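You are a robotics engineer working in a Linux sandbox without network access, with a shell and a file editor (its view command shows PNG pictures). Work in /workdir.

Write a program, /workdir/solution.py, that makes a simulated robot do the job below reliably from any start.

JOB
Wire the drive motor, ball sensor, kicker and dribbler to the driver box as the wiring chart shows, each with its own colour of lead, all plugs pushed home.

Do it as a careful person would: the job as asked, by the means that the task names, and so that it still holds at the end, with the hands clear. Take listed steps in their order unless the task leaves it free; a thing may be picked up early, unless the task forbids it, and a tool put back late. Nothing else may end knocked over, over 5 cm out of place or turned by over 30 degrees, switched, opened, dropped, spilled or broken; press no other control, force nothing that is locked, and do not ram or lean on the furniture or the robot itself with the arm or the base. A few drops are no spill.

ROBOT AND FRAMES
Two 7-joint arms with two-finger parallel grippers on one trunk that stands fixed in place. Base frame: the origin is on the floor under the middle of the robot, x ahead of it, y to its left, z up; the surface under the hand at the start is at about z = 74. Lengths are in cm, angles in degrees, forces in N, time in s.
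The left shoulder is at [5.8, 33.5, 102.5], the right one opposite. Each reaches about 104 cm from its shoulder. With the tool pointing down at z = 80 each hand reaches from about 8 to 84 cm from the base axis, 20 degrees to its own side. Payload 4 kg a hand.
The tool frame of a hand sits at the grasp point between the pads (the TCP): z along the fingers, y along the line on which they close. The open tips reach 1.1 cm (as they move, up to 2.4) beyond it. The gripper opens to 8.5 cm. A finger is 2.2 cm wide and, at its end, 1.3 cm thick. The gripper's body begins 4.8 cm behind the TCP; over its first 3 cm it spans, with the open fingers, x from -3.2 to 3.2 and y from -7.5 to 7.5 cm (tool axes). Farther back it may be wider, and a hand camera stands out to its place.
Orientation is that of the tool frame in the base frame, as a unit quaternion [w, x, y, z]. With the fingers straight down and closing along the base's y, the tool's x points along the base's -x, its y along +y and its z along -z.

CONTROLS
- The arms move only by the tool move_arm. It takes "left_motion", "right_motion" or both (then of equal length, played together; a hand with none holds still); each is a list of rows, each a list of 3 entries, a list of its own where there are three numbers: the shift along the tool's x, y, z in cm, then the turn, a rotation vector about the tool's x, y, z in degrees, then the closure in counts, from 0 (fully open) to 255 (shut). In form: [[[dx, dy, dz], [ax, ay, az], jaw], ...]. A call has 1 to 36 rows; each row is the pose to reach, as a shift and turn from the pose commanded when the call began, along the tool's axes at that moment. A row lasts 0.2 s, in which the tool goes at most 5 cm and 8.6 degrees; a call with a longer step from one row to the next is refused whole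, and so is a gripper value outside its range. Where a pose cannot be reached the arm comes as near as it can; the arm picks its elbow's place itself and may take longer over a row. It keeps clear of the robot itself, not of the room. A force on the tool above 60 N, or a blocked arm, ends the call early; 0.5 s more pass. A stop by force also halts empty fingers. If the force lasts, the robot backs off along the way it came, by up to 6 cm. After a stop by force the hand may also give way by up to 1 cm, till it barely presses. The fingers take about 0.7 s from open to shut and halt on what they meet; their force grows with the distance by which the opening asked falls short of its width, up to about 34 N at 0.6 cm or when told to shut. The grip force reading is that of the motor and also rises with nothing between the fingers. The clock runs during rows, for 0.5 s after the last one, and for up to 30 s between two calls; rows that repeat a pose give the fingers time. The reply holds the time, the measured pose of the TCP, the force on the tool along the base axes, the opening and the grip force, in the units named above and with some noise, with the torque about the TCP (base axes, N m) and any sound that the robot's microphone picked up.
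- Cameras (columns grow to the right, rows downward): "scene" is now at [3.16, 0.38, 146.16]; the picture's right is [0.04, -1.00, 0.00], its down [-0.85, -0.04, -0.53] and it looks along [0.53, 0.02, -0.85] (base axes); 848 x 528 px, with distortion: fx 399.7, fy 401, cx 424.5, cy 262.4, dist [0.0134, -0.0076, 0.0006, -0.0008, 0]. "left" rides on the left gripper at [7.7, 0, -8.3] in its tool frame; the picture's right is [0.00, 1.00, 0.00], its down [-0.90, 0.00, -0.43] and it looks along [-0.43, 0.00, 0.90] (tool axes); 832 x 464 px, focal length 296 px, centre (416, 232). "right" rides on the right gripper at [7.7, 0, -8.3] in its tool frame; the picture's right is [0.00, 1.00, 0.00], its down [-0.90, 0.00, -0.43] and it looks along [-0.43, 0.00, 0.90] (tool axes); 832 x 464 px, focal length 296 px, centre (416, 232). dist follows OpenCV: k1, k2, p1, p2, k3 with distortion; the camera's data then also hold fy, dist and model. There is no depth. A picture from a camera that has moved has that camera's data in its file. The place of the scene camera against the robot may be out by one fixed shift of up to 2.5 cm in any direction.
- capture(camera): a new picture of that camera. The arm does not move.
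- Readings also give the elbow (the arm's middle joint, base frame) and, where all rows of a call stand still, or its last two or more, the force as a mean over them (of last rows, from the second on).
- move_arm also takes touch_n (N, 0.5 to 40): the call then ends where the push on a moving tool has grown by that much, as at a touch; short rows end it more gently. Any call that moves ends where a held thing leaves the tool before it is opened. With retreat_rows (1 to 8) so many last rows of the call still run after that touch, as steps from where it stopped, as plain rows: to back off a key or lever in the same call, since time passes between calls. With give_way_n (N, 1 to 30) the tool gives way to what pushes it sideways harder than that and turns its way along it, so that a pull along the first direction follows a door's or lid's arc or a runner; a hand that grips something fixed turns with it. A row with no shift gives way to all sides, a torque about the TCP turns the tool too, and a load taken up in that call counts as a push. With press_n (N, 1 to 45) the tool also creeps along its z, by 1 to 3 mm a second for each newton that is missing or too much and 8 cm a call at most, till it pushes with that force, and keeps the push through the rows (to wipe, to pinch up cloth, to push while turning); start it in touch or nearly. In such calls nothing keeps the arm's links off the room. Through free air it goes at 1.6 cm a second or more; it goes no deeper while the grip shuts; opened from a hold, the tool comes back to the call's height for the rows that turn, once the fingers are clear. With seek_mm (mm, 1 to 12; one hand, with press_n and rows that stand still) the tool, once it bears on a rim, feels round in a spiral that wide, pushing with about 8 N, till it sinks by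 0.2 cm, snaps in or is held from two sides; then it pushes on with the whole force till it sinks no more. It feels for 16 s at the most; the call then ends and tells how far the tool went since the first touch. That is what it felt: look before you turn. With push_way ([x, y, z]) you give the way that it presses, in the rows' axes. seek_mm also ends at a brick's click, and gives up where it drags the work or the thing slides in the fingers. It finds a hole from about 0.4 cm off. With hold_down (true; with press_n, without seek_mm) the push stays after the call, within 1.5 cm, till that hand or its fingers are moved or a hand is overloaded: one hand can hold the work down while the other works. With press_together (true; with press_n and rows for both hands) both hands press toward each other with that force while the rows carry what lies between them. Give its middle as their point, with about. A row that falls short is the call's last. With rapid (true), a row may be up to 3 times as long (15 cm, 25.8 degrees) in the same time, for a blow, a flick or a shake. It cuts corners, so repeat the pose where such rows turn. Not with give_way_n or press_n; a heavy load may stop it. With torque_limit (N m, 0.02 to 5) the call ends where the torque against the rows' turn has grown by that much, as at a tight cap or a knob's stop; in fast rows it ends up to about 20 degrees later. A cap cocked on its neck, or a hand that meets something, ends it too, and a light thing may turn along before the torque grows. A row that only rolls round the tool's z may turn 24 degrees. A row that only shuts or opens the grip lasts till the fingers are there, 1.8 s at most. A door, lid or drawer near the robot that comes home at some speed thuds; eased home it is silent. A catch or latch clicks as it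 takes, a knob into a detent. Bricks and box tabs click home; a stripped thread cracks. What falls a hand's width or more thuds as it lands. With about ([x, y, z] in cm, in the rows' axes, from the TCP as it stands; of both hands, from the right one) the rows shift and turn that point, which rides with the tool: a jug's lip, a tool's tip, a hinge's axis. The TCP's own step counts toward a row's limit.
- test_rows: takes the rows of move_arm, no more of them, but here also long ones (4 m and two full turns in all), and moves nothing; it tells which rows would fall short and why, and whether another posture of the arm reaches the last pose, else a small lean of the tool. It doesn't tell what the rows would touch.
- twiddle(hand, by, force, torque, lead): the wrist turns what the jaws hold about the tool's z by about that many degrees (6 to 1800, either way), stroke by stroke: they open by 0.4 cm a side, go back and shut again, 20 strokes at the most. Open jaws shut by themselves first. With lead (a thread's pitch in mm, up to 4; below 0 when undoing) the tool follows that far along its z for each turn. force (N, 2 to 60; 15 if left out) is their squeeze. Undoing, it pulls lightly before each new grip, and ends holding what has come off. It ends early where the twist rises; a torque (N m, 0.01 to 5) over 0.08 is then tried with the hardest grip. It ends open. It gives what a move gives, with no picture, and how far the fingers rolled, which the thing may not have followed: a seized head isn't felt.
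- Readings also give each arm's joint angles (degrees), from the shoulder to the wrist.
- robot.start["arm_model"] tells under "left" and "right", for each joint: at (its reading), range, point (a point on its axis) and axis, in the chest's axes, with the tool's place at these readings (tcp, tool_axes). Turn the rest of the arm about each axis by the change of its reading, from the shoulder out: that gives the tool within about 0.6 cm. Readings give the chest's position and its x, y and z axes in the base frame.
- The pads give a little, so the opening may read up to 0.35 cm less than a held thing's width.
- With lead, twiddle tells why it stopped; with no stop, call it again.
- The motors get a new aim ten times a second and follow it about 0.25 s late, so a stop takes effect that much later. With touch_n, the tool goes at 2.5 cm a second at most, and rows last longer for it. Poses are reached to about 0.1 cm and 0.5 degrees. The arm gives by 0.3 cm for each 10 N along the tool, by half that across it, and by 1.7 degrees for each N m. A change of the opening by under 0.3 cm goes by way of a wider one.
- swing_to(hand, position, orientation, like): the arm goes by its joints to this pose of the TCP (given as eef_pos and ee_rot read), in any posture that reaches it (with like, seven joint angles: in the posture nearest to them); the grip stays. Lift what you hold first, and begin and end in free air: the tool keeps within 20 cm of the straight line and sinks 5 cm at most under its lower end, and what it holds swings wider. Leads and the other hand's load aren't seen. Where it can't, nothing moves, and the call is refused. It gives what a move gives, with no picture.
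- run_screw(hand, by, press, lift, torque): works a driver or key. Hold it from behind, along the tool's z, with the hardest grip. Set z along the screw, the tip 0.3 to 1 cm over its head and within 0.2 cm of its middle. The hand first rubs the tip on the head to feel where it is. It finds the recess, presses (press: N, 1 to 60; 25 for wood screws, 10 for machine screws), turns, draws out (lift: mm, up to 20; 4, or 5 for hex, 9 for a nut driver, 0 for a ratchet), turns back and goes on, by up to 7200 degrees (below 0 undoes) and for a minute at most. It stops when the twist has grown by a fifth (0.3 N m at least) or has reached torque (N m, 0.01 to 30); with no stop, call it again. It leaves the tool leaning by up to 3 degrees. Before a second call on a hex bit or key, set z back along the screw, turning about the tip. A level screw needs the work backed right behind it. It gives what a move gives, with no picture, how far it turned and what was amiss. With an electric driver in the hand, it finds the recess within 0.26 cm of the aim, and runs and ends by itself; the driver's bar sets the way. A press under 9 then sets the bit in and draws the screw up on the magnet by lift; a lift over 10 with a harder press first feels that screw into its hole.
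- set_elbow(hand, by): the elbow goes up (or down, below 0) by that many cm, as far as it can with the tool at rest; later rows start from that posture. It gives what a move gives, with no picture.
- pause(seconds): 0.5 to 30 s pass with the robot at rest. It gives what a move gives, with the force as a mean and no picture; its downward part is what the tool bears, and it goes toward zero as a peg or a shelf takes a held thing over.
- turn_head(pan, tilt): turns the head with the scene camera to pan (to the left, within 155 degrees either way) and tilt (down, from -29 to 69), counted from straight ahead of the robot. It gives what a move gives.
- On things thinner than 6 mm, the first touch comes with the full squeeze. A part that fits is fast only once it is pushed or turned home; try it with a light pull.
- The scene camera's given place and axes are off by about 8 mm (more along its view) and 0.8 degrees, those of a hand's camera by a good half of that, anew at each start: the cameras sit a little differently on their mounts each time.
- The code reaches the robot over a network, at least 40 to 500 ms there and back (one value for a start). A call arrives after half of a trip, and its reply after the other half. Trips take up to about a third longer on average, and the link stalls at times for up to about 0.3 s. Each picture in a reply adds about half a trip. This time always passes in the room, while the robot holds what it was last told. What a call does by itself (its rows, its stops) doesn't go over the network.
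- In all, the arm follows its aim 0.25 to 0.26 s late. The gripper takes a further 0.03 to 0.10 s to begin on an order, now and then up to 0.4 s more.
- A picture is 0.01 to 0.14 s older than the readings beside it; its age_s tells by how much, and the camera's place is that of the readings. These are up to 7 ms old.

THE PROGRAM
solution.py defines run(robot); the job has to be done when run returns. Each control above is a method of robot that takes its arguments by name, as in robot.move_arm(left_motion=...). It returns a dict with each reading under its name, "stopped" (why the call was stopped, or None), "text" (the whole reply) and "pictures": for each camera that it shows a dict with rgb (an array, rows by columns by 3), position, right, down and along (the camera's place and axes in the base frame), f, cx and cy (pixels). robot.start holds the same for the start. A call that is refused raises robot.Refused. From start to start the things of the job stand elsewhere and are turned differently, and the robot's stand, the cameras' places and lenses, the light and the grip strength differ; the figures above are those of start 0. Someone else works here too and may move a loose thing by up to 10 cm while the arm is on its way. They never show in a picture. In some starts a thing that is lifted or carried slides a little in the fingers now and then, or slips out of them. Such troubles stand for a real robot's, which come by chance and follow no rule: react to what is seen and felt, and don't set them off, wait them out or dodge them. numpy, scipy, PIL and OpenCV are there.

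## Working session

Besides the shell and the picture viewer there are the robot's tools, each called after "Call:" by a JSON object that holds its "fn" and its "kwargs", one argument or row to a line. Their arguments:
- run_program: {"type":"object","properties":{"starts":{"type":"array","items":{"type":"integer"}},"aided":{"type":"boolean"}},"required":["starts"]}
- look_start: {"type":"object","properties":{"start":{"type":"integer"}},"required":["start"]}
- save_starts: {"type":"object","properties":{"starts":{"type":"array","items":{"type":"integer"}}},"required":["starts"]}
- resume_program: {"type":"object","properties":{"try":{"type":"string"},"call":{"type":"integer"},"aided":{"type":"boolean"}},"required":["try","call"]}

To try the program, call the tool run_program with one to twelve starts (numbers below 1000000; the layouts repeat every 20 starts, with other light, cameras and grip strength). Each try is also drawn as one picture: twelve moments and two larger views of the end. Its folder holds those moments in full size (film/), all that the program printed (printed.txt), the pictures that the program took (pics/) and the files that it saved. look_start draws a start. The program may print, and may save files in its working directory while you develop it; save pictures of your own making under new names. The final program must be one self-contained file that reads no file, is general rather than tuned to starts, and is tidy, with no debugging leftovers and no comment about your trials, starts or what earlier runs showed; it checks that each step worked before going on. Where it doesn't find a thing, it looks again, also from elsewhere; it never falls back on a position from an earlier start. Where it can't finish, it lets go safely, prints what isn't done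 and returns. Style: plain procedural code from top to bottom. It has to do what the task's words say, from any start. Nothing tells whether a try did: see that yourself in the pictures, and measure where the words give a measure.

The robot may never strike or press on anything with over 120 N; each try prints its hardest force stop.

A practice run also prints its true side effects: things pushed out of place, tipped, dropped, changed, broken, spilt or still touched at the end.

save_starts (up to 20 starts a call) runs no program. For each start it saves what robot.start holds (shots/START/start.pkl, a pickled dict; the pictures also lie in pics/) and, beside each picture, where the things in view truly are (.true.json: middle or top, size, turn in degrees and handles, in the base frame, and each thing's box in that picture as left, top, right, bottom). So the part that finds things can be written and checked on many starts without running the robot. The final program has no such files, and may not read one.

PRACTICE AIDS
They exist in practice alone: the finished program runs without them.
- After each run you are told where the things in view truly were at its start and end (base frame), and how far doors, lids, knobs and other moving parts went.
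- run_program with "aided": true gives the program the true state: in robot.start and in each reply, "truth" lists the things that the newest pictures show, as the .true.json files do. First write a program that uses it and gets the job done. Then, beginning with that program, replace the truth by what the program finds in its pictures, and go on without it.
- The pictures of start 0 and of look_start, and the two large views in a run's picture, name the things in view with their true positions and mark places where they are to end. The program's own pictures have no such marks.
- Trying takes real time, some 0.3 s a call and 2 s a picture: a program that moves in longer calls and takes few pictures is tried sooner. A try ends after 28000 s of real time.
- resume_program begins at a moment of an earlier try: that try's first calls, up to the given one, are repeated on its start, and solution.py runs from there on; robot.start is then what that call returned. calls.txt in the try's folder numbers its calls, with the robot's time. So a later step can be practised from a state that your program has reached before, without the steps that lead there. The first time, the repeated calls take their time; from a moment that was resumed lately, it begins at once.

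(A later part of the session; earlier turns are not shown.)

```bash
cd /workdir; ls dev runs; wc -l dev/*.py solution.py; cat dev/sum.sh; cat dev/p1_head.py
```

```text
dev:
base.py
build.py
cal.py
cal2.py
calls.py
col.py
hook.py
kin.py
mont.py
off.py
p1_head.py
p2_see.py
p3_plugs.py
p4_handle.py
p5_main.py
pics.py
plugdim.py
rigdim.py
sum.sh
t_main.py
vis.py

runs:
002_start0
003_start0
004_start0
005_start0
006_start0
007_start13
007_start3
008_start13
008_start17
008_start3
008_start9
009_start0
010_start0
011_start0
011_start2
011_start4
011_start5
011_start6
011_start7
012_start6
013_start0
013_start1
013_start3
013_start5
013_start6
013_start9
    47 dev/base.py
    15 dev/build.py
    69 dev/cal.py
    19 dev/cal2.py
    11 dev/calls.py
    30 dev/col.py
    50 dev/hook.py
    27 dev/kin.py
    19 dev/mont.py
    79 dev/off.py
   324 dev/p1_head.py
   272 dev/p2_see.py
   230 dev/p3_plugs.py
   375 dev/p4_handle.py
   107 dev/p5_main.py
     9 dev/pics.py
    20 dev/plugdim.py
    22 dev/rigdim.py
    16 dev/t_main.py
    23 dev/vis.py
  1358 solution.py
  3122 total
#!/bin/bash
# compact list of steps per run
for d in /workdir/runs/$1*; do echo "== $(basename $d)"; grep -E "^plug_in|^drag_free|FAILED|stopped|refused|heard|out of reach|Not done|All eight|Error|# survey" $d/printed.txt | grep -v -E "it sank and bears|heard: snap" | sed -E 's/stopped ([0-9]+) stopped in row [0-9]+ \([a-z]+ hand\): (the force on the tool changed|.{30}).*/STOP\1:\2/; s/the force on the tool changed/t/; s/ with the / /; s/ hand//; s/ None//; s/# survey ([0-9]+).*/@\1/; s/plug_in //; s/drag_free/DRAG/; s/ \[.*\]$//' | tr -s ' #\n' ' '; echo; done
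"""Wire the test rig's four devices to its driver box as the wiring chart shows.

Lengths are in cm, angles in degrees. Once the rig is found, places are given in its frame: the
origin lies on the table under the middle of the row of sockets, x points into the sockets, y to
the left and z up. A plug's frame sits in the middle of its body, with x towards its pin.
"""
from functools import lru_cache
from itertools import permutations, product
from types import SimpleNamespace

import cv2
import numpy as np
from scipy import ndimage
from scipy.optimize import least_squares
from scipy.spatial import ConvexHull, KDTree
from scipy.spatial.transform import Rotation

X, Y, Z = np.eye(3)

# The robot.
TABLE_Z = 74.0
SHOULDER = np.array([5.8, 33.5, 102.5])
UPPER_ARM, FOREARM, WRIST_TO_TCP = 42.1, 31.5, 31.0
JOINT_LIMITS = np.array([175, 126, 175, 145, 175, 117, 175])
ELBOW_OUT = 55.0                  # how far the elbow is kept swung outwards from the top
CAMERA_IN_TOOL = np.array([7.9, 0.0, -9.3])
TIP = 2.37                        # how far the nearly shut fingers reach beyond the TCP
GIVE = 0.045                      # how far the hand gives for each newton
FINGER_ROW = 255                  # the fingers show only below this row of a hand's picture
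FULL_GAP = 8.53
PARK = (40, 50, 110)
FLIPPING_PLACES = ((38, 32, 110), (34, 44, 110), (42, 24, 112), PARK)

# The rig, and the blocks (lowest x, least and greatest |y|, top) that the hand stays out of.
SOCKETS = np.array([[0.0, y, 4.25] for y in (30.0, 17.0, 5.4, 1.8, -1.8, -5.4, -17.0, -30.0)])
DEVICES, PORTS = (0, 1, 6, 7), (2, 3, 4, 5)
SOCKET_RADIUS = 0.75
RIG_BLOCKS = ((-0.7, 0, 35.8, 1.05), (0.0, 0, 34.5, 7.0), (1.4, 12, 34.5, 10.5),
              (2.2, 12, 34.5, 13.0), (4.4, 0, 12, 9.0), (8.0, 0, 45, 27.0))

# The leads: hue, least saturation and length of the pin for each colour.
HUE = {'red': 2.0, 'yellow': 46.0, 'blue': 221.0, 'green': 135.0}
LEAST_SATURATION = {'red': 0.33, 'yellow': 0.35, 'blue': 0.33, 'green': 0.25}
PIN = {'red': 1.0, 'yellow': 1.4, 'blue': 1.0, 'green': 1.0}
PLUG_HALF = np.array([1.4, 0.7, 0.7])
PLUG_WIDTH = 2 * PLUG_HALF[1]
PLUG_ROUNDING = 0.33
RELIEF_END = -2.4
CABLE_RADIUS = 0.19
CLEARLY_SEEN = 0.5                # the share of a plug's outline that has to show
LEAD_LENGTH = 46.5                # from the middle of one plug to that of the other

# The handling.
TABLE_FRONT = 25.0                # leads are kept beyond this distance from the robot
HOVER = 9.0                       # how far over a grip the hand takes its last look
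CABLE_GAP, RELEASE_GAP = 1.6, 2.4
CARRY_HEIGHT, DRAG_HEIGHT = 6.5, 2.0
TUG = 5.5                         # the most that a lead is pulled with; more could unplug it
HOME_WITHIN = 0.15
STANDOFF = 0.6                    # between pin and socket before the push


class Unfinished(Exception):
    """The job cannot be carried on."""


# ---------------------------------------------------------------- geometry

def turned(order, angles):
    return Rotation.from_euler(order, angles, degrees=True).as_matrix()


def unit(vector):
    return vector / np.linalg.norm(vector)


def wrapped(angle):
    return (angle + 180.0) % 360.0 - 180.0


def heading(yaw):
    return np.array([np.cos(np.radians(yaw)), np.sin(np.radians(yaw)), 0.0])


def yaw_of(direction):
    return float(np.degrees(np.arctan2(direction[1], direction[0])))


def tool_axes(angles):
    """Fingers down, the camera behind them as seen along yaw; lean tips the fingers forward."""
    yaw, lean, roll = angles
    return turned('ZXY', [yaw, roll, 180.0 - lean])


def tool_angles(axes):
    yaw, roll, pitch = Rotation.from_matrix(axes @ turned('Y', 180)).as_euler('ZXY', degrees=True)
    return np.array([yaw, -pitch, roll])


def ball(radius, count=60):
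    height = np.linspace(-1, 1, count)
    angle = np.arange(count) * np.pi * (3 - np.sqrt(5))
    width = np.sqrt(1 - height ** 2)
    return radius * np.c_[height, width * np.cos(angle), width * np.sin(angle)]


def ring(x, radius, count=16):
    angle = np.arange(count) * 2 * np.pi / count
    return np.c_[np.full(count, x), radius * np.cos(angle), radius * np.sin(angle)]


@lru_cache
def plug_parts(colour):
    """Points on the convex parts of a plug: body, strain relief, start of the cable and pin."""
    corners = np.array(list(product((-1, 1), repeat=3))) * (PLUG_HALF - PLUG_ROUNDING)
    return ((corners[:, None] + ball(PLUG_ROUNDING, 120)).reshape(-1, 3),
            np.r_[ring(-PLUG_HALF[0], 0.42), ring(RELIEF_END, 0.28)],
            np.r_[ring(RELIEF_END, CABLE_RADIUS), ring(RELIEF_END - 1, CABLE_RADIUS)],
            np.r_[ring(PLUG_HALF[0], 0.28), ring(PLUG_HALF[0] + PIN[colour], 0.2)])


def new_plug(colour, centre, axes):
    return SimpleNamespace(colour=colour, centre=centre, axes=axes, quality=0.0)


def seated_plug(colour, socket):
    return new_plug(colour, SOCKETS[socket] - PLUG_HALF[0] * X, np.eye(3))


def on_plug(plug, points):
    return plug.centre + points @ plug.axes.T


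# ---------------------------------------------------------------- moving

def new_hand(name, side, start):
    return SimpleNamespace(name=name, side=side, jaw=0, yaw=0.0, parked=False,
                           flipped=start[f'{name}_joint angles'][5] < 0, origin=TABLE_Z * Z,
                           frame=np.eye(3), mount=np.zeros(6), camera_offset=np.zeros(3))


def to_rig(hand, point):
    return (np.asarray(point, float) - hand.origin) @ hand.frame


def to_base(hand, point):
    return hand.origin + hand.frame @ point


def reading(job, hand, name):
    return job.now[f'{hand.name}_{name}']


def tool_pose(job, hand):
    w, x, y, z = reading(job, hand, 'ee_rot')
    axes = Rotation.from_quat([x, y, z, w]).as_matrix()
    return to_rig(hand, reading(job, hand, 'eef_pos')), hand.frame.T @ axes


def current_angles(job, hand):
    angles = tool_angles(tool_pose(job, hand)[1])
    angles[0] = hand.yaw + wrapped(angles[0] - hand.yaw)
    return angles


def send_rows(job, hand, rows, **options):
    job.now = job.robot.move_arm(**{f'{hand.name}_motion': rows}, **options)
    return not job.now['stopped']


def move(job, hand, stops, step=3.0, turn=7.0, settle=0, **options):
    """Go straight from stop to stop, each a place and its angles; False if cut short."""
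    place, angles = tool_pose(job, hand)[0], current_angles(job, hand)
    path = []
    for goal, goal_angles in stops:
        shift, change = np.asarray(goal) - place, np.asarray(goal_angles) - angles
        count = int(np.ceil(max(np.linalg.norm(shift) / step, np.linalg.norm(change) / turn, 1)))
        path += [(place + shift * k / count, angles + change * k / count)
                 for k in range(1, count + 1)]
        place, angles = path[-1]
    path += path[-1:] * settle
    while path:
        start, axes = tool_pose(job, hand)
        start_yaw, rows = current_angles(job, hand)[0], []
        while path and len(rows) < 36 and abs(path[0][1][0] - start_yaw) < 150:
            place, angles = path.pop(0)
            rotation = Rotation.from_matrix(axes.T @ tool_axes(angles)).as_rotvec(degrees=True)
            rows.append([((place - start) @ axes).tolist(), rotation.tolist(), hand.jaw])
        hand.yaw = (start_yaw + angles[0]) / 2
        if not send_rows(job, hand, rows, **options):
            return False
        if np.linalg.norm(tool_pose(job, hand)[0] - place) > 1.5:
            return False
    return True


def shift_by(job, hand, shift, **options):
    goal = tool_pose(job, hand)[0] + shift
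    return move(job, hand, [(goal, current_angles(job, hand))], **options)


def line_up(job, hand, place, angles, **options):
    """Go to a pose and take out most of what is left of the error; False if cut short."""
    goal, goal_angles = place, angles
    for _ in range(3):
        if not move(job, hand, [(goal, goal_angles)], step=1.0, settle=1, **options):
            return False
        now, now_angles = tool_pose(job, hand)[0], current_angles(job, hand)
        if np.linalg.norm(now - place) < 0.1 and np.abs(now_angles - angles).max() < 0.6:
            break
        goal, goal_angles = (now + place) / 2, (now_angles + angles) / 2
    return True


def jaw_for(gap):
    return int(round(255 * (1 - gap / FULL_GAP)))


def set_gap(job, hand, gap):
    hand.jaw = jaw_for(gap)
    send_rows(job, hand, [[[0, 0, 0], [0, 0, 0], hand.jaw]] * 3)
    return reading(job, hand, 'finger_gap')


def elbow_circle(hand, place, axes):
    """From the shoulder, mirrored to the left arm: the wrist, and the elbow by its swing."""
    wrist = to_base(hand, place - WRIST_TO_TCP * axes[:, 2]) * [1, hand.side, 1] - SHOULDER
    reach, line = np.linalg.norm(wrist), unit(wrist)
    along = min((reach ** 2 + UPPER_ARM ** 2 - FOREARM ** 2) / (2 * reach), UPPER_ARM - 0.01)
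    top = unit(Z - line * line[2]) * np.sqrt(UPPER_ARM ** 2 - along ** 2)
    return wrist, along * line, np.array([top, np.cross(top, line)])


def posture(hand, place, angles, flipped):
    """The joint angles that give this pose with the elbow out and the wrist flipped or not."""
    wrist, middle, spokes = elbow_circle(hand, place, tool_axes(angles))
    elbow = middle + heading(ELBOW_OUT)[:2] @ spokes
    upper, fore = unit(elbow), unit(wrist - elbow)
    hinge = unit(np.cross(upper, fore))
    mirror = np.diag([1, hand.side, 1])
    tool = mirror @ hand.frame @ tool_axes(angles) @ mirror @ turned('Z', 180)
    frames = [np.c_[np.cross(hinge, upper), hinge, upper],
              np.c_[np.cross(hinge, fore), hinge, fore].T @ tool]
    first, last = Rotation.from_matrix(frames).as_euler('ZYZ', degrees=True)
    if flipped:
        last = wrapped(last * [1, -1, 1] + [180, 0, 180])
    return np.r_[first * [-1, 1, 1], np.degrees(np.arccos(upper @ fore)), last]


def joint_room(hand, poses, flipped):
    """The least distance of any joint from its end along these poses."""
    joints = np.unwrap([posture(hand, *pose, flipped) for pose in poses], period=360, axis=0)
    return min((JOINT_LIMITS - np.abs(joints)).min(), joints[:, 3].min() - 15)


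def ease_elbow(job, hand):
    _, middle, spokes = elbow_circle(hand, *tool_pose(job, hand))
    elbow = reading(job, hand, 'elbow') * np.array([1, hand.side, 1]) - SHOULDER - middle
    swing = yaw_of(spokes @ elbow)
    if swing > 3 and abs(swing - ELBOW_OUT) > 14:
        by = (heading(ELBOW_OUT)[:2] @ spokes - elbow)[2]
        try:
            job.now = job.robot.set_elbow(hand=hand.name, by=float(by))
        except job.robot.Refused:
            print(f'the {hand.name} elbow stays where it is')


def travel(job, hand, place, angles, **options):
    """A long straight move, made in stages so that the elbow stays out."""
    start, start_angles = tool_pose(job, hand)[0], current_angles(job, hand)
    shift, change = np.asarray(place) - start, np.asarray(angles) - start_angles
    count = int(np.ceil(max(np.linalg.norm(shift) / 24, np.linalg.norm(change) / 100, 0.1)))
    for stage in np.arange(1, count + 1) / count:
        stop = start + stage * shift, start_angles + stage * change
        if not move(job, hand, [stop], **options):
            return False
        ease_elbow(job, hand)
    return True


def rise(job, hand, height):
    """Bring the hand straight up, and out from over the rig."""
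    place, angles = tool_pose(job, hand)[0], current_angles(job, hand)
    if place[2] < height - 1:
        above = np.array([place[0], place[1], height])
        upright = (angles[0], 0, 0)
        move(job, hand, [(above, angles), ([min(above[0], -8), above[1], height], upright)])


def set_wrist(job, hand, flipped, places):
    """Swing the arm, out at its side, into the posture with the wrist flipped or not."""
    for place in places:
        place = to_rig(hand, np.array(place) * [1, hand.side, 1])
        travel(job, hand, place, (0, 0, 0), step=4.0)
        for state in dict.fromkeys((hand.flipped, flipped)):
            try:
                job.now = job.robot.swing_to(
                    hand=hand.name, position=to_base(hand, place).tolist(),
                    orientation=[0.0, 0.0, 1.0, 0.0],
                    like=posture(hand, place, (0, 0, 0), state).tolist())
            except job.robot.Refused:
                continue
        hand.yaw, hand.flipped = 0.0, reading(job, hand, 'joint angles')[5] < 0
        if hand.flipped == flipped:
            return


def park(job, hand):
    if not hand.parked:
        rise(job, hand, 24)
        hand.jaw = 0
        set_wrist(job, hand, hand.flipped, [PARK])
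        hand.parked = True


def take_over(job, hand, flipped=None):
    """Make this hand the working one, with the other out of the way."""
    for other in job.hands:
        if other is not hand:
            park(job, other)
    if flipped is not None and flipped != hand.flipped:
        rise(job, hand, 24)
        set_wrist(job, hand, flipped, FLIPPING_PLACES)
    hand.parked = False
```

```bash
cd /workdir; cat dev/p4_handle.py
```

```text
# ---------------------------------------------------------------- choosing a grip

def hand_shape(gap):
    """Fingers and body, each by its half sizes along x and y at heights over the finger tips."""
    pad = gap / 2
    return (np.array([[0, 1.1, pad + 1.3], [3.6, 1.1, pad + 1.3], [4.3, 1.35, pad + 2.7],
                      [5.1, 1.35, pad + 3.3], [9.3, 1.35, 6.6], [10.3, 1.35, 6.4]]),
            np.array([[4.5, 1.95, pad + 1.6], [7.1, 1.95, 2.6], [7.2, 3.2, 3.8], [10.2, 3.2, 3.8],
                      [10.3, 3.8, 4.3], [26, 4.5, 4.5]]))


@lru_cache
def hand_points(gap):
    edges = np.vstack([np.linspace(part[:-1], part[1:], 6).reshape(-1, 3)
                       for part in hand_shape(gap)])
    quarter = np.c_[edges[:, 1:], TIP - edges[:, 0]]
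    return np.vstack([quarter * [x, y, 1] for x, y in product((-1, 1), (-1, 0, 1))]
                     + [CAMERA_IN_TOOL + ball(3.2)])


def rig_clearance(place, axes, gap):
    x, y, z = (place + hand_points(gap) @ axes.T).T
    return min(np.max([front - x, least - np.abs(y), np.abs(y) - most, z - top], axis=0).min()
               for front, least, most, top in RIG_BLOCKS)


def lead_clearance(balls, place, axes, gap):
    """How far the fingers stay from these balls as they come down along the tool and shut."""
    x, y, z = ((balls[:, :3] - place) @ axes).T
    heights, half_x, half_y = hand_shape(gap)[0].T
    apart = np.max([np.abs(x) - np.interp(TIP - z, heights, half_x),
                    np.abs(y) - np.interp(TIP - z, heights, half_y), z - TIP], axis=0)
    return (apart - balls[:, 3]).min(initial=9.0)


def new_grip(balls, place, angles, gap, cost):
    """A pose for the open fingers with its cost, or None if the rig or a lead is in the way."""
    axes = tool_axes(angles)
    room = lead_clearance(balls, place, axes, gap)
    if room < 0.02 or min(rig_clearance(place - back * axes[:, 2], axes, gap)
                          for back in (0, HOVER / 2, HOVER)) < 0.15:
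        return None
    return SimpleNamespace(place=place, angles=angles, gap=gap, room=room,
                           cost=cost + 4 * max(0.4 - room, 0))


def fits_at_socket(hold):
    place, angles = pose_for(hold, SOCKETS[0] - PLUG_HALF[0] * X)
    return angles[1] < 35 and rig_clearance(place, tool_axes(angles), RELEASE_GAP) > 0.1


def plug_grips(scene, plug):
    """The free ways to take a plug by its sides, the least troublesome first."""
    tail = on_plug(plug, np.outer((-1.5, -3.2), X))
    balls = obstacles(scene, plug, (plug.colour, tail))
    balls = balls[np.linalg.norm(balls[:, :2] - plug.centre[:2], axis=1) < 9]
    pitch = np.degrees(np.arcsin(plug.axes[2, 0]))
    grips = []
    for lean, ahead, depth, gap in product((10, 4, 20), (0.2, 0.6, 1.0, -0.2), (1.9, 2.25),
                                           (3.0, 2.4, 2.0)):
        angles = np.array([yaw_of(plug.axes[:, 0]), lean + pitch, 0])
        axes = tool_axes(angles)
        place = plug.centre - axes @ [-ahead, 0, depth]
        lack = max(0.12 - (place + hand_points(gap) @ axes.T)[:, 2].min(), 0)
        cost = (0.03 * abs(lean - 10) + 0.8 * abs(ahead - 0.2) + 1.5 * (depth - 1.9)
                + 0.4 * (3.0 - gap))
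        grip = new_grip(balls, place - lack * axes[:, 2], angles, gap, cost)
        if grip and fits_at_socket(hold_of(plug, grip.place, axes)):
            grip.end_angles = np.array([0, lean, 0])
            grips.append(grip)
    return sorted(grips, key=lambda grip: grip.cost)


def cable_grips(scene, plug):
    """The free ways to take a plug's cable, each with the length of lead up to the plug."""
    path = cable_path(plug, scene.cables[plug.colour])
    lengths = np.cumsum(np.r_[-RELIEF_END, np.linalg.norm(np.diff(path, axis=0), axis=1)])
    grips = []
    for index in range(1, len(path) - 1):
        if lengths[index] > 27:
            break
        point, yaw = path[index], yaw_of(path[index - 1] - path[index + 1])
        balls = obstacles(scene, None, (plug.colour, path[max(index - 2, 0):index + 3]))
        for turn, lean in product((0, 180), (0, 12)):
            angles = np.array([wrapped(yaw + turn), lean, 0])
            tips = np.r_[point[:2], max(point[2] - 0.9, 0) + 1.1 * np.sin(np.radians(lean))]
            grip = new_grip(balls, tips - TIP * tool_axes(angles)[:, 2], angles, CABLE_GAP,
                            0.06 * lengths[index] + 0.03 * lean + 0.3 * point[2])
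            if grip:
                grip.point, grip.length, grip.trail = point, lengths[index], path[:index + 4]
                grips.append(grip)
    return sorted(grips, key=lambda grip: grip.cost)


def reachable(hand, flipped, grip, end, end_angles=None):
    """The grip, turned the way round in which the arm can also go on to this end, or None."""
    yaw = grip.angles[0]
    for start_yaw in (yaw, yaw - 360 * np.sign(yaw))[:1 + (abs(yaw) > 150)]:
        start = np.r_[start_yaw, grip.angles[1:]]
        change = 0 if end_angles is None else end_angles - start
        poses = [(grip.place + share * (end - grip.place), start + share * change)
                 for share in (1, 0.75, 0.5, 0.25, 0)] + [(grip.place + HOVER * Z, start)]
        if joint_room(hand, poses, flipped) > 5:
            return SimpleNamespace(**{**vars(grip), 'angles': start})
    return None


def best_grip(hand, flipped, grips, socket):
    """The first of these grips from which the arm can also bring the plug to the socket."""
    hopeless = set()
    for grip in grips:
        if tuple(grip.angles) not in hopeless:
            found = reachable(hand, flipped, grip, SOCKETS[socket] + [-2, 0, 2], grip.end_angles)
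            if found:
                return found
            hopeless.add(tuple(grip.angles))
    return None


def table_places(hand):
    """Places before the rig to which a lead may be brought."""
    places = plane_points(-20 * X, X, Y, 12, 44, 2.0).reshape(-1, 3)
    return places[places[:, 0] + hand.origin[0] > TABLE_FRONT]


def crowding(balls, places, wanted):
    return np.maximum(wanted - KDTree(balls[:, :2]).query(places[:, :2])[0], 0)


def plan_drag(job, scene, plug, grip):
    """Where to pull the gripped cable so that its plug comes to lie in the open, and the cost."""
    balls = obstacles(scene, plug, (plug.colour, grip.trail))
    balls = balls[~within(plug, balls, (2.2, 1.0, 1.5))]
    start, goals, ends = grip.point * [1, 1, 0], table_places(job.hands[0]), plug.centre * [1, 1, 0]
    hanging, snags = KDTree(balls[balls[:, 2] > DRAG_HEIGHT - 0.5, :2]), 0
    for share in np.linspace(0, 1, 16):
        fingers = start + share * (goals - start)
        trail = ends - fingers
        ends = fingers + trail * np.minimum(
            grip.length / np.linalg.norm(trail, axis=1, keepdims=True), 1)
        snags = np.maximum(snags, 2.0 - hanging.query(fingers[:, :2])[0])
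    pulled = np.linalg.norm(goals - start, axis=1)
    costs = (1.0 * crowding(balls, ends, 4.5) + 0.4 * crowding(balls, goals, 2.5) + 0.8 * snags
             + 0.5 * np.maximum(ends[:, 0] + 9, 0) + 0.04 * pulled
             - 0.4 * trail[:, 0] / np.linalg.norm(trail, axis=1)
             + 9 * (np.linalg.norm((ends - plug.centre)[:, :2], axis=1) < 3))
    for mate in scene.seats.values():
        if mate.colour == plug.colour:
            spare = LEAD_LENGTH - grip.length - np.linalg.norm(goals - mate.centre, axis=1)
            costs += 2 * np.maximum(7 - spare, 0)
    grip.note_end = ends[costs.argmin()]
    return goals[costs.argmin()], costs.min()


# ---------------------------------------------------------------- taking and carrying a lead

def hover_over(job, hand, grip):
    """Bring the open fingers over a grip, keeping out from over the rig; gives a view or None."""
    place = grip.place - HOVER * tool_axes(grip.angles)[:, 2]
    hand.jaw = jaw_for(grip.gap)
    rise(job, hand, 16)
    if (travel(job, hand, [min(place[0], -10), place[1], 18], grip.angles)
            and move(job, hand, [(place, grip.angles)], step=2.0, settle=1)):
        return mark_leads(look(job, hand))
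    return None


def come_down(job, hand, grip, allowance):
    """Lower the open fingers along the tool onto a grip; False if they stop short of it."""
    hand.jaw = jaw_for(grip.gap)
    along = tool_axes(grip.angles)[:, 2]
    if (move(job, hand, [(grip.place - (HOVER - 1) * along, grip.angles)])
            and line_up(job, hand, grip.place - 2.2 * along, grip.angles, touch_n=4)):
        move(job, hand, [(grip.place, grip.angles)], step=0.25, settle=1, touch_n=3)
    note('down', tool_pose(job, hand)[0] - grip.place, reading(job, hand, 'force'))
    return tool_pose(job, hand)[0][2] < grip.place[2] + allowance


def shut_on(job, hand, width):
    """Shut in two stages, the second only if nothing wider than expected is in the fingers."""
    first = set_gap(job, hand, width + 0.15)
    note('first', first, reading(job, hand, 'finger_force'), reading(job, hand, 'force'))
    if first > width + 0.27 or np.linalg.norm(reading(job, hand, 'force')) > 7:
        return False
    set_gap(job, hand, 0)
    note('gap', reading(job, hand, 'finger_gap'), reading(job, hand, 'force'))
    return holds(job, hand, width)


def holds(job, hand, width):
    return abs(reading(job, hand, 'finger_gap') - width) < 0.2


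def let_go(job, hand, gap):
    set_gap(job, hand, gap)
    shift_by(job, hand, 7 * Z, step=1.5, settle=1)


def hold_of(plug, tcp, axes):
    """How a plug lies in the tool frame once the fingers have shut on it."""
    along = plug.axes[:, 0] @ axes
    lean = np.degrees(np.arctan2(along[2], -along[0]))
    return new_plug(plug.colour, (plug.centre - tcp) @ axes * [1, 0, 1], tool_axes((0, lean, 0)).T)


def held_plug(job, hand, hold):
    tcp, axes = tool_pose(job, hand)
    return new_plug(hold.colour, tcp + axes @ hold.centre, axes @ hold.axes)


def pose_for(hold, centre):
    """The tool's pose that puts the held plug here, pointing at the sockets."""
    along = hold.axes[:, 0]
    angles = np.array([0, np.degrees(np.arctan2(along[2], -along[0])), 0])
    return centre - tool_axes(angles) @ hold.centre, angles


def look_closer(job, step):
    """Hover over a step's grip and map the table anew; gives the scene and the plug, or None."""
    view = hover_over(job, step.hand, step.grip)
    if view is None:
        return None, None
    scene = map_table([view, *step.scene.views], job.wiring)
    alike = [plug for plug in [*scene.seats.values(), *scene.loose]
             if plug.colour == step.plug.colour and within(step.plug, plug.centre, 1.0)]
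    return scene, next(iter(alike), None)


def take_plug(job, step):
    """Look at the step's plug closely and grip it; gives how it lies in the tool frame, or None."""
    hand = step.hand
    scene, plug = look_closer(job, step)
    if plug is None:
        return None
    seen = fit_plug(scene.views[:1], plug, (0.4, 0.4, 0.04, 3, 2, 5), (0.5, 0.25, 0.12))
    note('close', desc(plug), desc(seen))
    if seen.quality < CLEARLY_SEEN or plug.axes[:, 0] @ step.plug.axes[:, 0] < 0.9:
        return None
    plug.centre, plug.axes = seen.centre, seen.axes
    grip = best_grip(hand, hand.flipped, plug_grips(scene, plug), step.socket)
    note('grip', grip)
    if grip is None or abs(grip.angles[0] - current_angles(job, hand)[0]) > 40:
        return None
    if come_down(job, hand, grip, 0.35) and shut_on(job, hand, PLUG_WIDTH):
        return hold_of(plug, *tool_pose(job, hand))
    let_go(job, hand, grip.gap)
    return None


def carry(job, hand, hold, socket):
    """Bring the held plug low over the table to just before its socket."""
    standoff = seated_plug(hold.colour, socket).centre - (PIN[hold.colour] + STANDOFF) * X
    place, angles = pose_for(hold, standoff)
    start, start_angles = tool_pose(job, hand)[0], current_angles(job, hand)
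    height = place[2] + CARRY_HEIGHT - standoff[2]
    stops = [(start + 1.5 * Z, start_angles), ([min(start[0], -8), start[1], height], start_angles)]
    return (move(job, hand, stops, touch_n=TUG)
            and travel(job, hand, [-8, place[1], height], angles, touch_n=TUG)
            and move(job, hand, [(np.r_[place[:2], height], angles), (place, angles)], touch_n=TUG)
            and holds(job, hand, PLUG_WIDTH))


def put_down(job, step, hold):
    """Lay the held plug on a free spot of the table nearby."""
    hand = step.hand
    if reading(job, hand, 'finger_gap') > 0.5:
        centre, places = held_plug(job, hand, hold).centre, table_places(hand)
        costs = (crowding(obstacles(step.scene, step.plug), places, 4.0)
                 + 0.15 * np.linalg.norm(places - centre, axis=1)
                 + 0.15 * np.linalg.norm(places - step.plug.centre, axis=1))
        shift = places[costs.argmin()] - centre
        shift_by(job, hand, min(-8 - centre[0], 0) * X, touch_n=TUG)
        shift_by(job, hand, (places[costs.argmin()] - held_plug(job, hand, hold).centre) * [1, 1, 0],
                 touch_n=TUG)
        shift_by(job, hand, (shift[2] + PLUG_HALF[2] + 0.3) * Z, step=0.4, touch_n=3)
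    let_go(job, hand, 3.0)


def drag_free(job, step):
    """Pull a plug that cannot be gripped into the open by its cable; True if it was pulled."""
    hand = step.hand
    scene, plug = look_closer(job, step)
    if scene is None:
        return False
    grips = [grip for grip in cable_grips(scene, plug or step.plug)
             if np.linalg.norm(grip.point - step.grip.point) < 2
             and abs(wrapped(grip.angles[0] - step.grip.angles[0])) < 30
             and depth_inside(scene.views[0], step.plug.colour, grip.point[None])[0] > 0.05]
    if not grips:
        return False
    grip = grips[0]
    grip.angles[0] = step.grip.angles[0] + wrapped(grip.angles[0] - step.grip.angles[0])
    note('cable grip', grip.place, grip.angles, grip.room, grip.length)
    pulled = come_down(job, hand, grip, 0.2) and shut_on(job, hand, 2 * CABLE_RADIUS)
    if pulled:
        start, end = grip.place + DRAG_HEIGHT * Z, grip.place + step.goal - grip.point
        stops = [start, np.r_[end[:2], start[2]]]
        pulled = move(job, hand, [(stop, grip.angles) for stop in stops], touch_n=TUG)
        note('dragged', pulled, tool_pose(job, hand)[0], reading(job, hand, 'finger_gap'), reading(job, hand, 'force'))
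        shift_by(job, hand, (TIP + 1 - tool_pose(job, hand)[0][2]) * Z, step=0.4, touch_n=3)
    let_go(job, hand, CABLE_GAP)
    return pulled


# ---------------------------------------------------------------- pushing a plug home

def see_hold(job, hand, hold):
    """How the plug lies in the tool frame by a new picture, or None if it does not show well."""
    view, guess = look(job, hand), held_plug(job, hand, hold)
    plug = fit_plug([view], guess, (0.3, 0.03, 0.3, 0.5, 8, 0.5), (0.8, 0.4, 0.2, 0.1))
    seen = hold_of(plug, *tool_pose(job, hand))
    note('hold', seen.centre, pose_for(seen, np.zeros(3))[1][1], round(plug.quality, 2), 'was', hold.centre, pose_for(hold, np.zeros(3))[1][1])
    return seen if plug.quality > CLEARLY_SEEN else None


def short_of_home(job, hand, hold):
    return stands_out(held_plug(job, hand, hold))


def push_home(job, hand, hold, force):
    """Feel the held plug into its socket and push; True if it snaps in or goes all the way."""
    way = X @ tool_pose(job, hand)[1]
    send_rows(job, hand, [[[0, 0, 0], [0, 0, 0], hand.jaw]] * 3, press_n=force, seek_mm=5,
              push_way=way.tolist())
    note('pushed', short_of_home(job, hand, hold), reading(job, hand, 'force'), job.now['stopped'][30:90] if job.now['stopped'] else None)
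    return 'snap' in job.now['text'] or short_of_home(job, hand, hold) < 0.08


def relieve(job, hand):
    """Give way till the hand no longer presses on what it holds."""
    for _ in range(2):
        axes = tool_pose(job, hand)[1]
        force = np.array(reading(job, hand, 'force')) @ hand.frame @ axes
        if np.linalg.norm(force) > 3:
            send_rows(job, hand, [[(GIVE * force).tolist(), [0, 0, 0], hand.jaw]] * 2)


def insert(job, hand, hold, socket):
    """Line the held plug up and push it home; gives the hold as last seen and whether it is in."""
    standoff = seated_plug(hold.colour, socket).centre - (PIN[hold.colour] + STANDOFF) * X
    for force in (18, 22, 26):
        seen = see_hold(job, hand, hold)
        if seen is None or not fits_at_socket(seen):
            break
        hold = seen
        line_up(job, hand, *pose_for(hold, standoff), touch_n=TUG)
        shift_by(job, hand, (STANDOFF - 0.1) * X, step=0.1, touch_n=3)
        if push_home(job, hand, hold, force):
            return hold, True
        shift_by(job, hand, (standoff[0] - held_plug(job, hand, hold).centre[0]) * X, step=0.3)
    return hold, False


def plug_in(job, step):
    """Take the step's plug, bring it to its socket and push it home; True if it shows home."""
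    hand = step.hand
    hold = take_plug(job, step)
    if hold is None:
        return False
    if step.plug is step.scene.seats.get(step.socket):
        push_home(job, hand, hold, 24)
    else:
        is_in = carry(job, hand, hold, step.socket)
        if is_in:
            hold, is_in = insert(job, hand, hold, step.socket)
        if not is_in:
            put_down(job, step, hold)
            return False
    relieve(job, hand)
    let_go(job, hand, RELEASE_GAP)
    plug = seated([look(job, hand)], hold.colour, step.socket)
    note('seat', step.socket, plug and desc(plug))
    return plug is not None and stands_out(plug) < HOME_WITHIN
```

```bash
cd /workdir; cat dev/p5_main.py dev/hook.py dev/off.py dev/build.py
```

```text
# ---------------------------------------------------------------- the job

def survey(job, hand):
    """Map the table from three sides."""
    take_over(job, hand)
    rise(job, hand, 18)
    hand.jaw, views = 0, []
    side = np.sign(tool_pose(job, hand)[0][1] + 0.01)
    for place, lean in (([-18, 13 * side, 33], 1), ([-4, 0, 32], -15), ([-18, -13 * side, 33], 1)):
        travel(job, hand, place, (0, lean, 0), step=4.0, settle=1)
        views.append(mark_leads(look(job, hand)))
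    scene = map_table(views, job.wiring)
    note('survey', job.now['time'], {s: round(stands_out(p), 2) for s, p in sorted(scene.seats.items())}, *['\n      ' + desc(plug) for plug in scene.loose])
    return scene


def new_step(job, action, scene, plug, hand, flipped, grip, cost, **more):
    """A step with its cost raised by a change of arm or posture, and by setbacks at its grip."""
    setbacks = sum(np.linalg.norm(grip.place - place) < 2.5 for place in job.setbacks)
    cost += (grip.cost + 0.3 * hand.parked + 0.8 * (flipped != hand.flipped) + 2.0 * setbacks
             - 0.12 * plug.centre[0])
    return SimpleNamespace(action=action, scene=scene, plug=plug, hand=hand, flipped=flipped,
                           grip=grip, cost=cost, **more)


def plugging_steps(job, scene, plug, sockets):
    grips = plug_grips(scene, plug) if plug.quality > CLEARLY_SEEN else []
    mates = [other for other in scene.loose if other.colour == plug.colour and other is not plug]
    steps = []
    for socket, hand, flipped in product(sockets, job.hands, (True, False)):
        grip = best_grip(hand, flipped, grips, socket)
        if grip:
            crossed = any(((mate.centre - plug.centre) @ plug.axes[:, 1] < 0)
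                          != (socket == sockets[0]) for mate in mates)
            cost = 2 * (1 - plug.quality) + 1.0 * crossed - 0.7 * (len(sockets) == 1)
            steps.append(new_step(job, plug_in, scene, plug, hand, flipped, grip, cost,
                                  socket=socket))
    return steps


def dragging_steps(job, scene, plug):
    steps, plans = [], {}
    for grip in cable_grips(scene, plug):
        if grip.length not in plans:
            plans[grip.length] = plan_drag(job, scene, plug, grip)
        goal, cost = plans[grip.length]
        for hand, flipped in product(job.hands, (True, False)):
            found = reachable(hand, flipped, grip, goal + 4 * Z)
            if found:
                steps.append(new_step(job, drag_free, scene, plug, hand, flipped, found, 2 + cost,
                                      goal=goal))
    return steps


def next_step(job, scene):
    """The thing to do that promises the least trouble, or None."""
    steps = []
    for socket, plug in scene.seats.items():
        if stands_out(plug) > HOME_WITHIN:
            steps += plugging_steps(job, scene, plug, [socket])
    for plug in scene.loose:
        sockets = [socket for socket in job.wiring[plug.colour] if socket not in scene.seats]
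        direct = plugging_steps(job, scene, plug, sockets)
        steps += direct
        if min([step.cost for step in direct], default=9) > 2.5 - 0.12 * plug.centre[0]:
            steps += dragging_steps(job, scene, plug)
    return min(steps, key=lambda step: step.cost, default=None)


def wire(job):
    hand = min(job.hands, key=lambda hand: hand.parked)
    for _ in range(30):
        scene = survey(job, hand)
        if sum(stands_out(plug) < HOME_WITHIN for plug in scene.seats.values()) == len(SOCKETS):
            return
        step = next_step(job, scene)
        if step is None:
            raise Unfinished('no loose plug can be taken')
        hand = step.hand
        print(f'{step.action.__name__} {step.plug.colour} with the {hand.name} hand', getattr(step, 'socket', None), getattr(step, 'goal', None))
        note('step', step.flipped, step.cost, step.plug.centre, {k: v for k, v in _fmt(step.grip).items() if k != 'trail'})
        take_over(job, hand, step.flipped)
        if not step.action(job, step):
            note('FAILED')
            job.setbacks.append(step.grip.place)
    raise Unfinished('too many attempts')


def run(robot):
    hands = [new_hand('left', 1, robot.start), new_hand('right', -1, robot.start)]
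    job = SimpleNamespace(robot=robot, now=robot.start, hands=hands, setbacks=[])
    try:
        prepare(job)
        wire(job)
        print('All eight plugs are home.')
    except Unfinished as reason:
        print(f'Not done: {reason}.')
    for hand in job.hands:
        park(job, hand)


def prepare(job):
    views = [view for hand in job.hands for view in calibrate(job, hand)]
    job.wiring = read_chart(job, views)
    print(job.wiring)


# ---- development only
import pickle as _pickle, time as _time, os as _os
_log = []
def _fmt(v):
    if isinstance(v, SimpleNamespace): return {k: _fmt(x) for k, x in vars(v).items()}
    return np.round(v, 2).tolist() if isinstance(v, (np.ndarray, float, np.floating)) else v
def note(*a):
    print('  #', *[_fmt(v) for v in a])
def desc(p):
    return '%s %s ypr %s q %.2f' % (p.colour, np.round(p.centre, 2).tolist(), Rotation.from_matrix(p.axes).as_euler('ZYX', degrees=True).round(1).tolist(), p.quality)
class _Rec:
    def __init__(self, robot):
        self._r = robot; self.start = robot.start; self.Refused = robot.Refused; self.n = 0
    def __getattr__(self, name):
        def call(**kw):
            try:
                r = getattr(self._r, name)(**kw)
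            except self._r.Refused as e:
                _log.append((name, kw, str(e))); print('  # refused', len(_log), name, e); raise
            s = dict(r); s['pictures'] = {c: dict(p, rgb=cv2.imencode('.png', p['rgb'])[1]) for c, p in r.get('pictures', {}).items()}
            _log.append((name, kw, s)); n = len(_log)
            if r.get('stopped'): print('  # stopped', n, r['stopped'][:110])
            for l in r['text'].split('\n'):
                if 'out of reach' in l or 'heard' in l: print('  #', n, l[:200])
            if name == 'capture': print('  # pic', sum(l[0] == 'capture' for l in _log) - 1, 'call', n)
            return r
        return call
_prepare = prepare
_RESUME = None
def prepare(job):
    if _RESUME is None: return _prepare(job)
    job.wiring = {'red': [0, 3], 'yellow': [1, 5], 'blue': [2, 6], 'green': [4, 7]}
    for h in job.hands:
        v = _RESUME[h.name]
        h.mount, h.origin, h.frame, h.camera_offset = np.array(v[:6]), np.array(v[6:9]), turned('Z', v[9]), np.array(v[10:13])
    job.now = job.robot.pause(seconds=0.5)
    for h in job.hands:
        h.parked = bool(np.linalg.norm(np.array(reading(job, h, 'eef_pos')) - np.array(PARK) * [1, h.side, 1]) < 2)
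        h.flipped = reading(job, h, 'joint angles')[5] < 0
        h.jaw = min(max(jaw_for(reading(job, h, 'finger_gap')), 0), 255)
_run = run
def run(robot):
    t = _time.time()
    try:
        _run(_Rec(robot))
    finally:
        _pickle.dump(({k: v for k, v in robot.start.items() if k != 'pictures'}, _log), open('log.pkl', 'wb'))
        print('  # wall', round(_time.time() - t), 'cpu', round(_time.process_time()))
import pickle, sys, os, glob
os.chdir('/workdir')
def note(*a):
    import numpy as np
    print('  #', *[np.round(v, 2).tolist() if isinstance(v, (np.ndarray, float, np.floating)) else v for v in a])
for f in sorted(glob.glob('dev/p[0-9]_*.py')):
    exec(compile(open(f).read(), f, 'exec'))
np.set_printoptions(precision=2, suppress=True, linewidth=160)
def load(run):
    start, log = pickle.load(open(f'runs/{run}/log.pkl', 'rb'))
    pics = []; last = start
    for n, (name, kw, r) in enumerate(log, 1):
        if isinstance(r, str): continue
        if name == 'capture':
            p = dict(r['pictures'][kw['camera']]); p['rgb'] = cv2.imdecode(p['rgb'], 1)
            pics.append(SimpleNamespace(call=n, cam=kw['camera'], pic=p, now=last, truth=r.get('truth')))
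        elif 'left_eef_pos' in r: last = r
    return start, log, pics
def calibrated(run):
    """hands as the run had them, from its printed mounts"""
    import re
    start, log, pics = load(run)
    hands = {}; name = None
    for l in open(f'runs/{run}/printed.txt'):
        if 'camera set on' in l: name = l.split()[0]
        if '# mount' in l:
            v = [float(x) for x in re.findall(r'-?\d+\.?\d*', l)]
            h = new_hand(name, 1 if name == 'left' else -1, start)
            h.mount, h.origin, h.frame, h.camera_offset = np.array(v[:6]), np.array(v[6:9]), turned('Z', v[9]), np.array(v[10:13])
            hands[name] = h
    return hands, log, pics
def draw(view, plugs, k=2):
    im = cv2.resize(view.picture['rgb'][..., ::-1], None, fx=k, fy=k, interpolation=cv2.INTER_CUBIC)
    for p in plugs:
        pts, n = outline(view, p)
        for q in project(view, on_plug(p, pts)): cv2.circle(im, tuple(np.round((q + .5) * k * 16 - 8).astype(int)), 14, (255, 0, 255), -1, cv2.LINE_AA, 4)
    return im
def desc(p):
    return '%s %s ypr %s q %.2f' % (p.colour, p.centre, Rotation.from_matrix(p.axes).as_euler('ZYX', degrees=True).round(1), p.quality)
def closeups(run):
    """(pic index of second view, plug) for each 'closer' note"""
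    import re
    out = []; k = None
    for l in open(f'runs/{run}/printed.txt'):
        if '# pic' in l: k = int(l.split()[2])
        if '# closer' in l:
            v = [float(x) for x in re.findall(r'-?\d+\.?\d*', l)]
            p = new_plug(l.split()[2], np.array(v[:3]), turned('ZYX', v[3:6])); p.quality = v[6]
            out.append((k, p))
    return out
def crop(im, c, w, h):
    im = cv2.copyMakeBorder(im, h, h, w, w, cv2.BORDER_CONSTANT)
    x, y = int(c[0]) + w - w // 2, int(c[1]) + h - h // 2
    return im[y:y + h, x:x + w]
def grid(ims, cols, out='v/a.png'):
    ims = list(ims)
    while len(ims) % cols: ims.append(ims[-1] * 0)
    cv2.imwrite(out, np.vstack([np.hstack(ims[i:i + cols]) for i in range(0, len(ims), cols)]))
WIRING={'red': [0, 3], 'yellow': [1, 5], 'blue': [2, 6], 'green': [4, 7]}
BGR={'red':(0,0,220),'yellow':(0,170,220),'blue':(220,80,0),'green':(0,150,0)}
def plot_scene(scene,k=9,paths=True,extra=()):
    """top view and view along x"""
    W,H=int(90*k),int(36*k); im=np.full((H+int(9*k),W,3),255,np.uint8)
    top=lambda p:(int((45-p[1])*k),int((2-p[0])*k)); side=lambda p:(int((45-p[1])*k),int(H+(8.5-p[2])*k))
    cv2.line(im,top((0,35)),top((0,-35)),(120,120,120)); cv2.line(im,side((0,45,0)),side((0,-45,0)),(120,120,120))
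    for c,b in scene.cables.items():
        for q in b:
            cv2.circle(im,top(q),max(int(q[3]*k),1),BGR[c],-1 if q[3]<.3 else 1); cv2.circle(im,side(q),1,BGR[c],-1)
    for p in [*scene.seats.values(),*scene.loose]:
        box=on_plug(p,np.array([[-1.4,-.7,0],[1.4,-.7,0],[2.3,0,0],[1.4,.7,0],[-1.4,.7,0]]))
        cv2.polylines(im,[np.array([top(q) for q in box])],True,BGR[p.colour],2 if p.quality>.5 else 1); cv2.circle(im,side(p.centre),int(.7*k),BGR[p.colour],1)
    if paths:
        for p in scene.loose:
            cv2.polylines(im,[np.array([top(q) for q in cable_path(p,scene.cables[p.colour])])+2],False,(0,0,0),1)
    for a,b in extra: cv2.arrowedLine(im,top(a),top(b),(255,0,255),1,tipLength=.05)
    return im
def _fmt(v):
    if isinstance(v, SimpleNamespace): return {k: _fmt(x) for k, x in vars(v).items()}
    return np.round(v, 2).tolist() if isinstance(v, (np.ndarray, float, np.floating)) else v
# python3 dev/build.py [resume RUN] [extra.py]
import sys, glob, re
a = sys.argv[1:]
s = ''.join(open(f).read() for f in sorted(glob.glob('/workdir/dev/p[0-9]_*.py')))
h = open('/workdir/dev/hook.py').read()
if a and a[0] == 'resume':
    d = {}
    for l in open(f'/workdir/runs/{a[1]}/printed.txt'):
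        if 'camera set on' in l: name = l.split()[0]
        if '# mount' in l: d[name] = [float(x) for x in re.findall(r'-?\d+\.?\d*', l)][:13]
    h = h.replace('_RESUME = None', f'_RESUME = {d}')
    a = a[2:]
s += ''.join(open(f).read() for f in a) + h
compile(s, 'solution.py', 'exec')
open('/workdir/solution.py', 'w').write(s)
```

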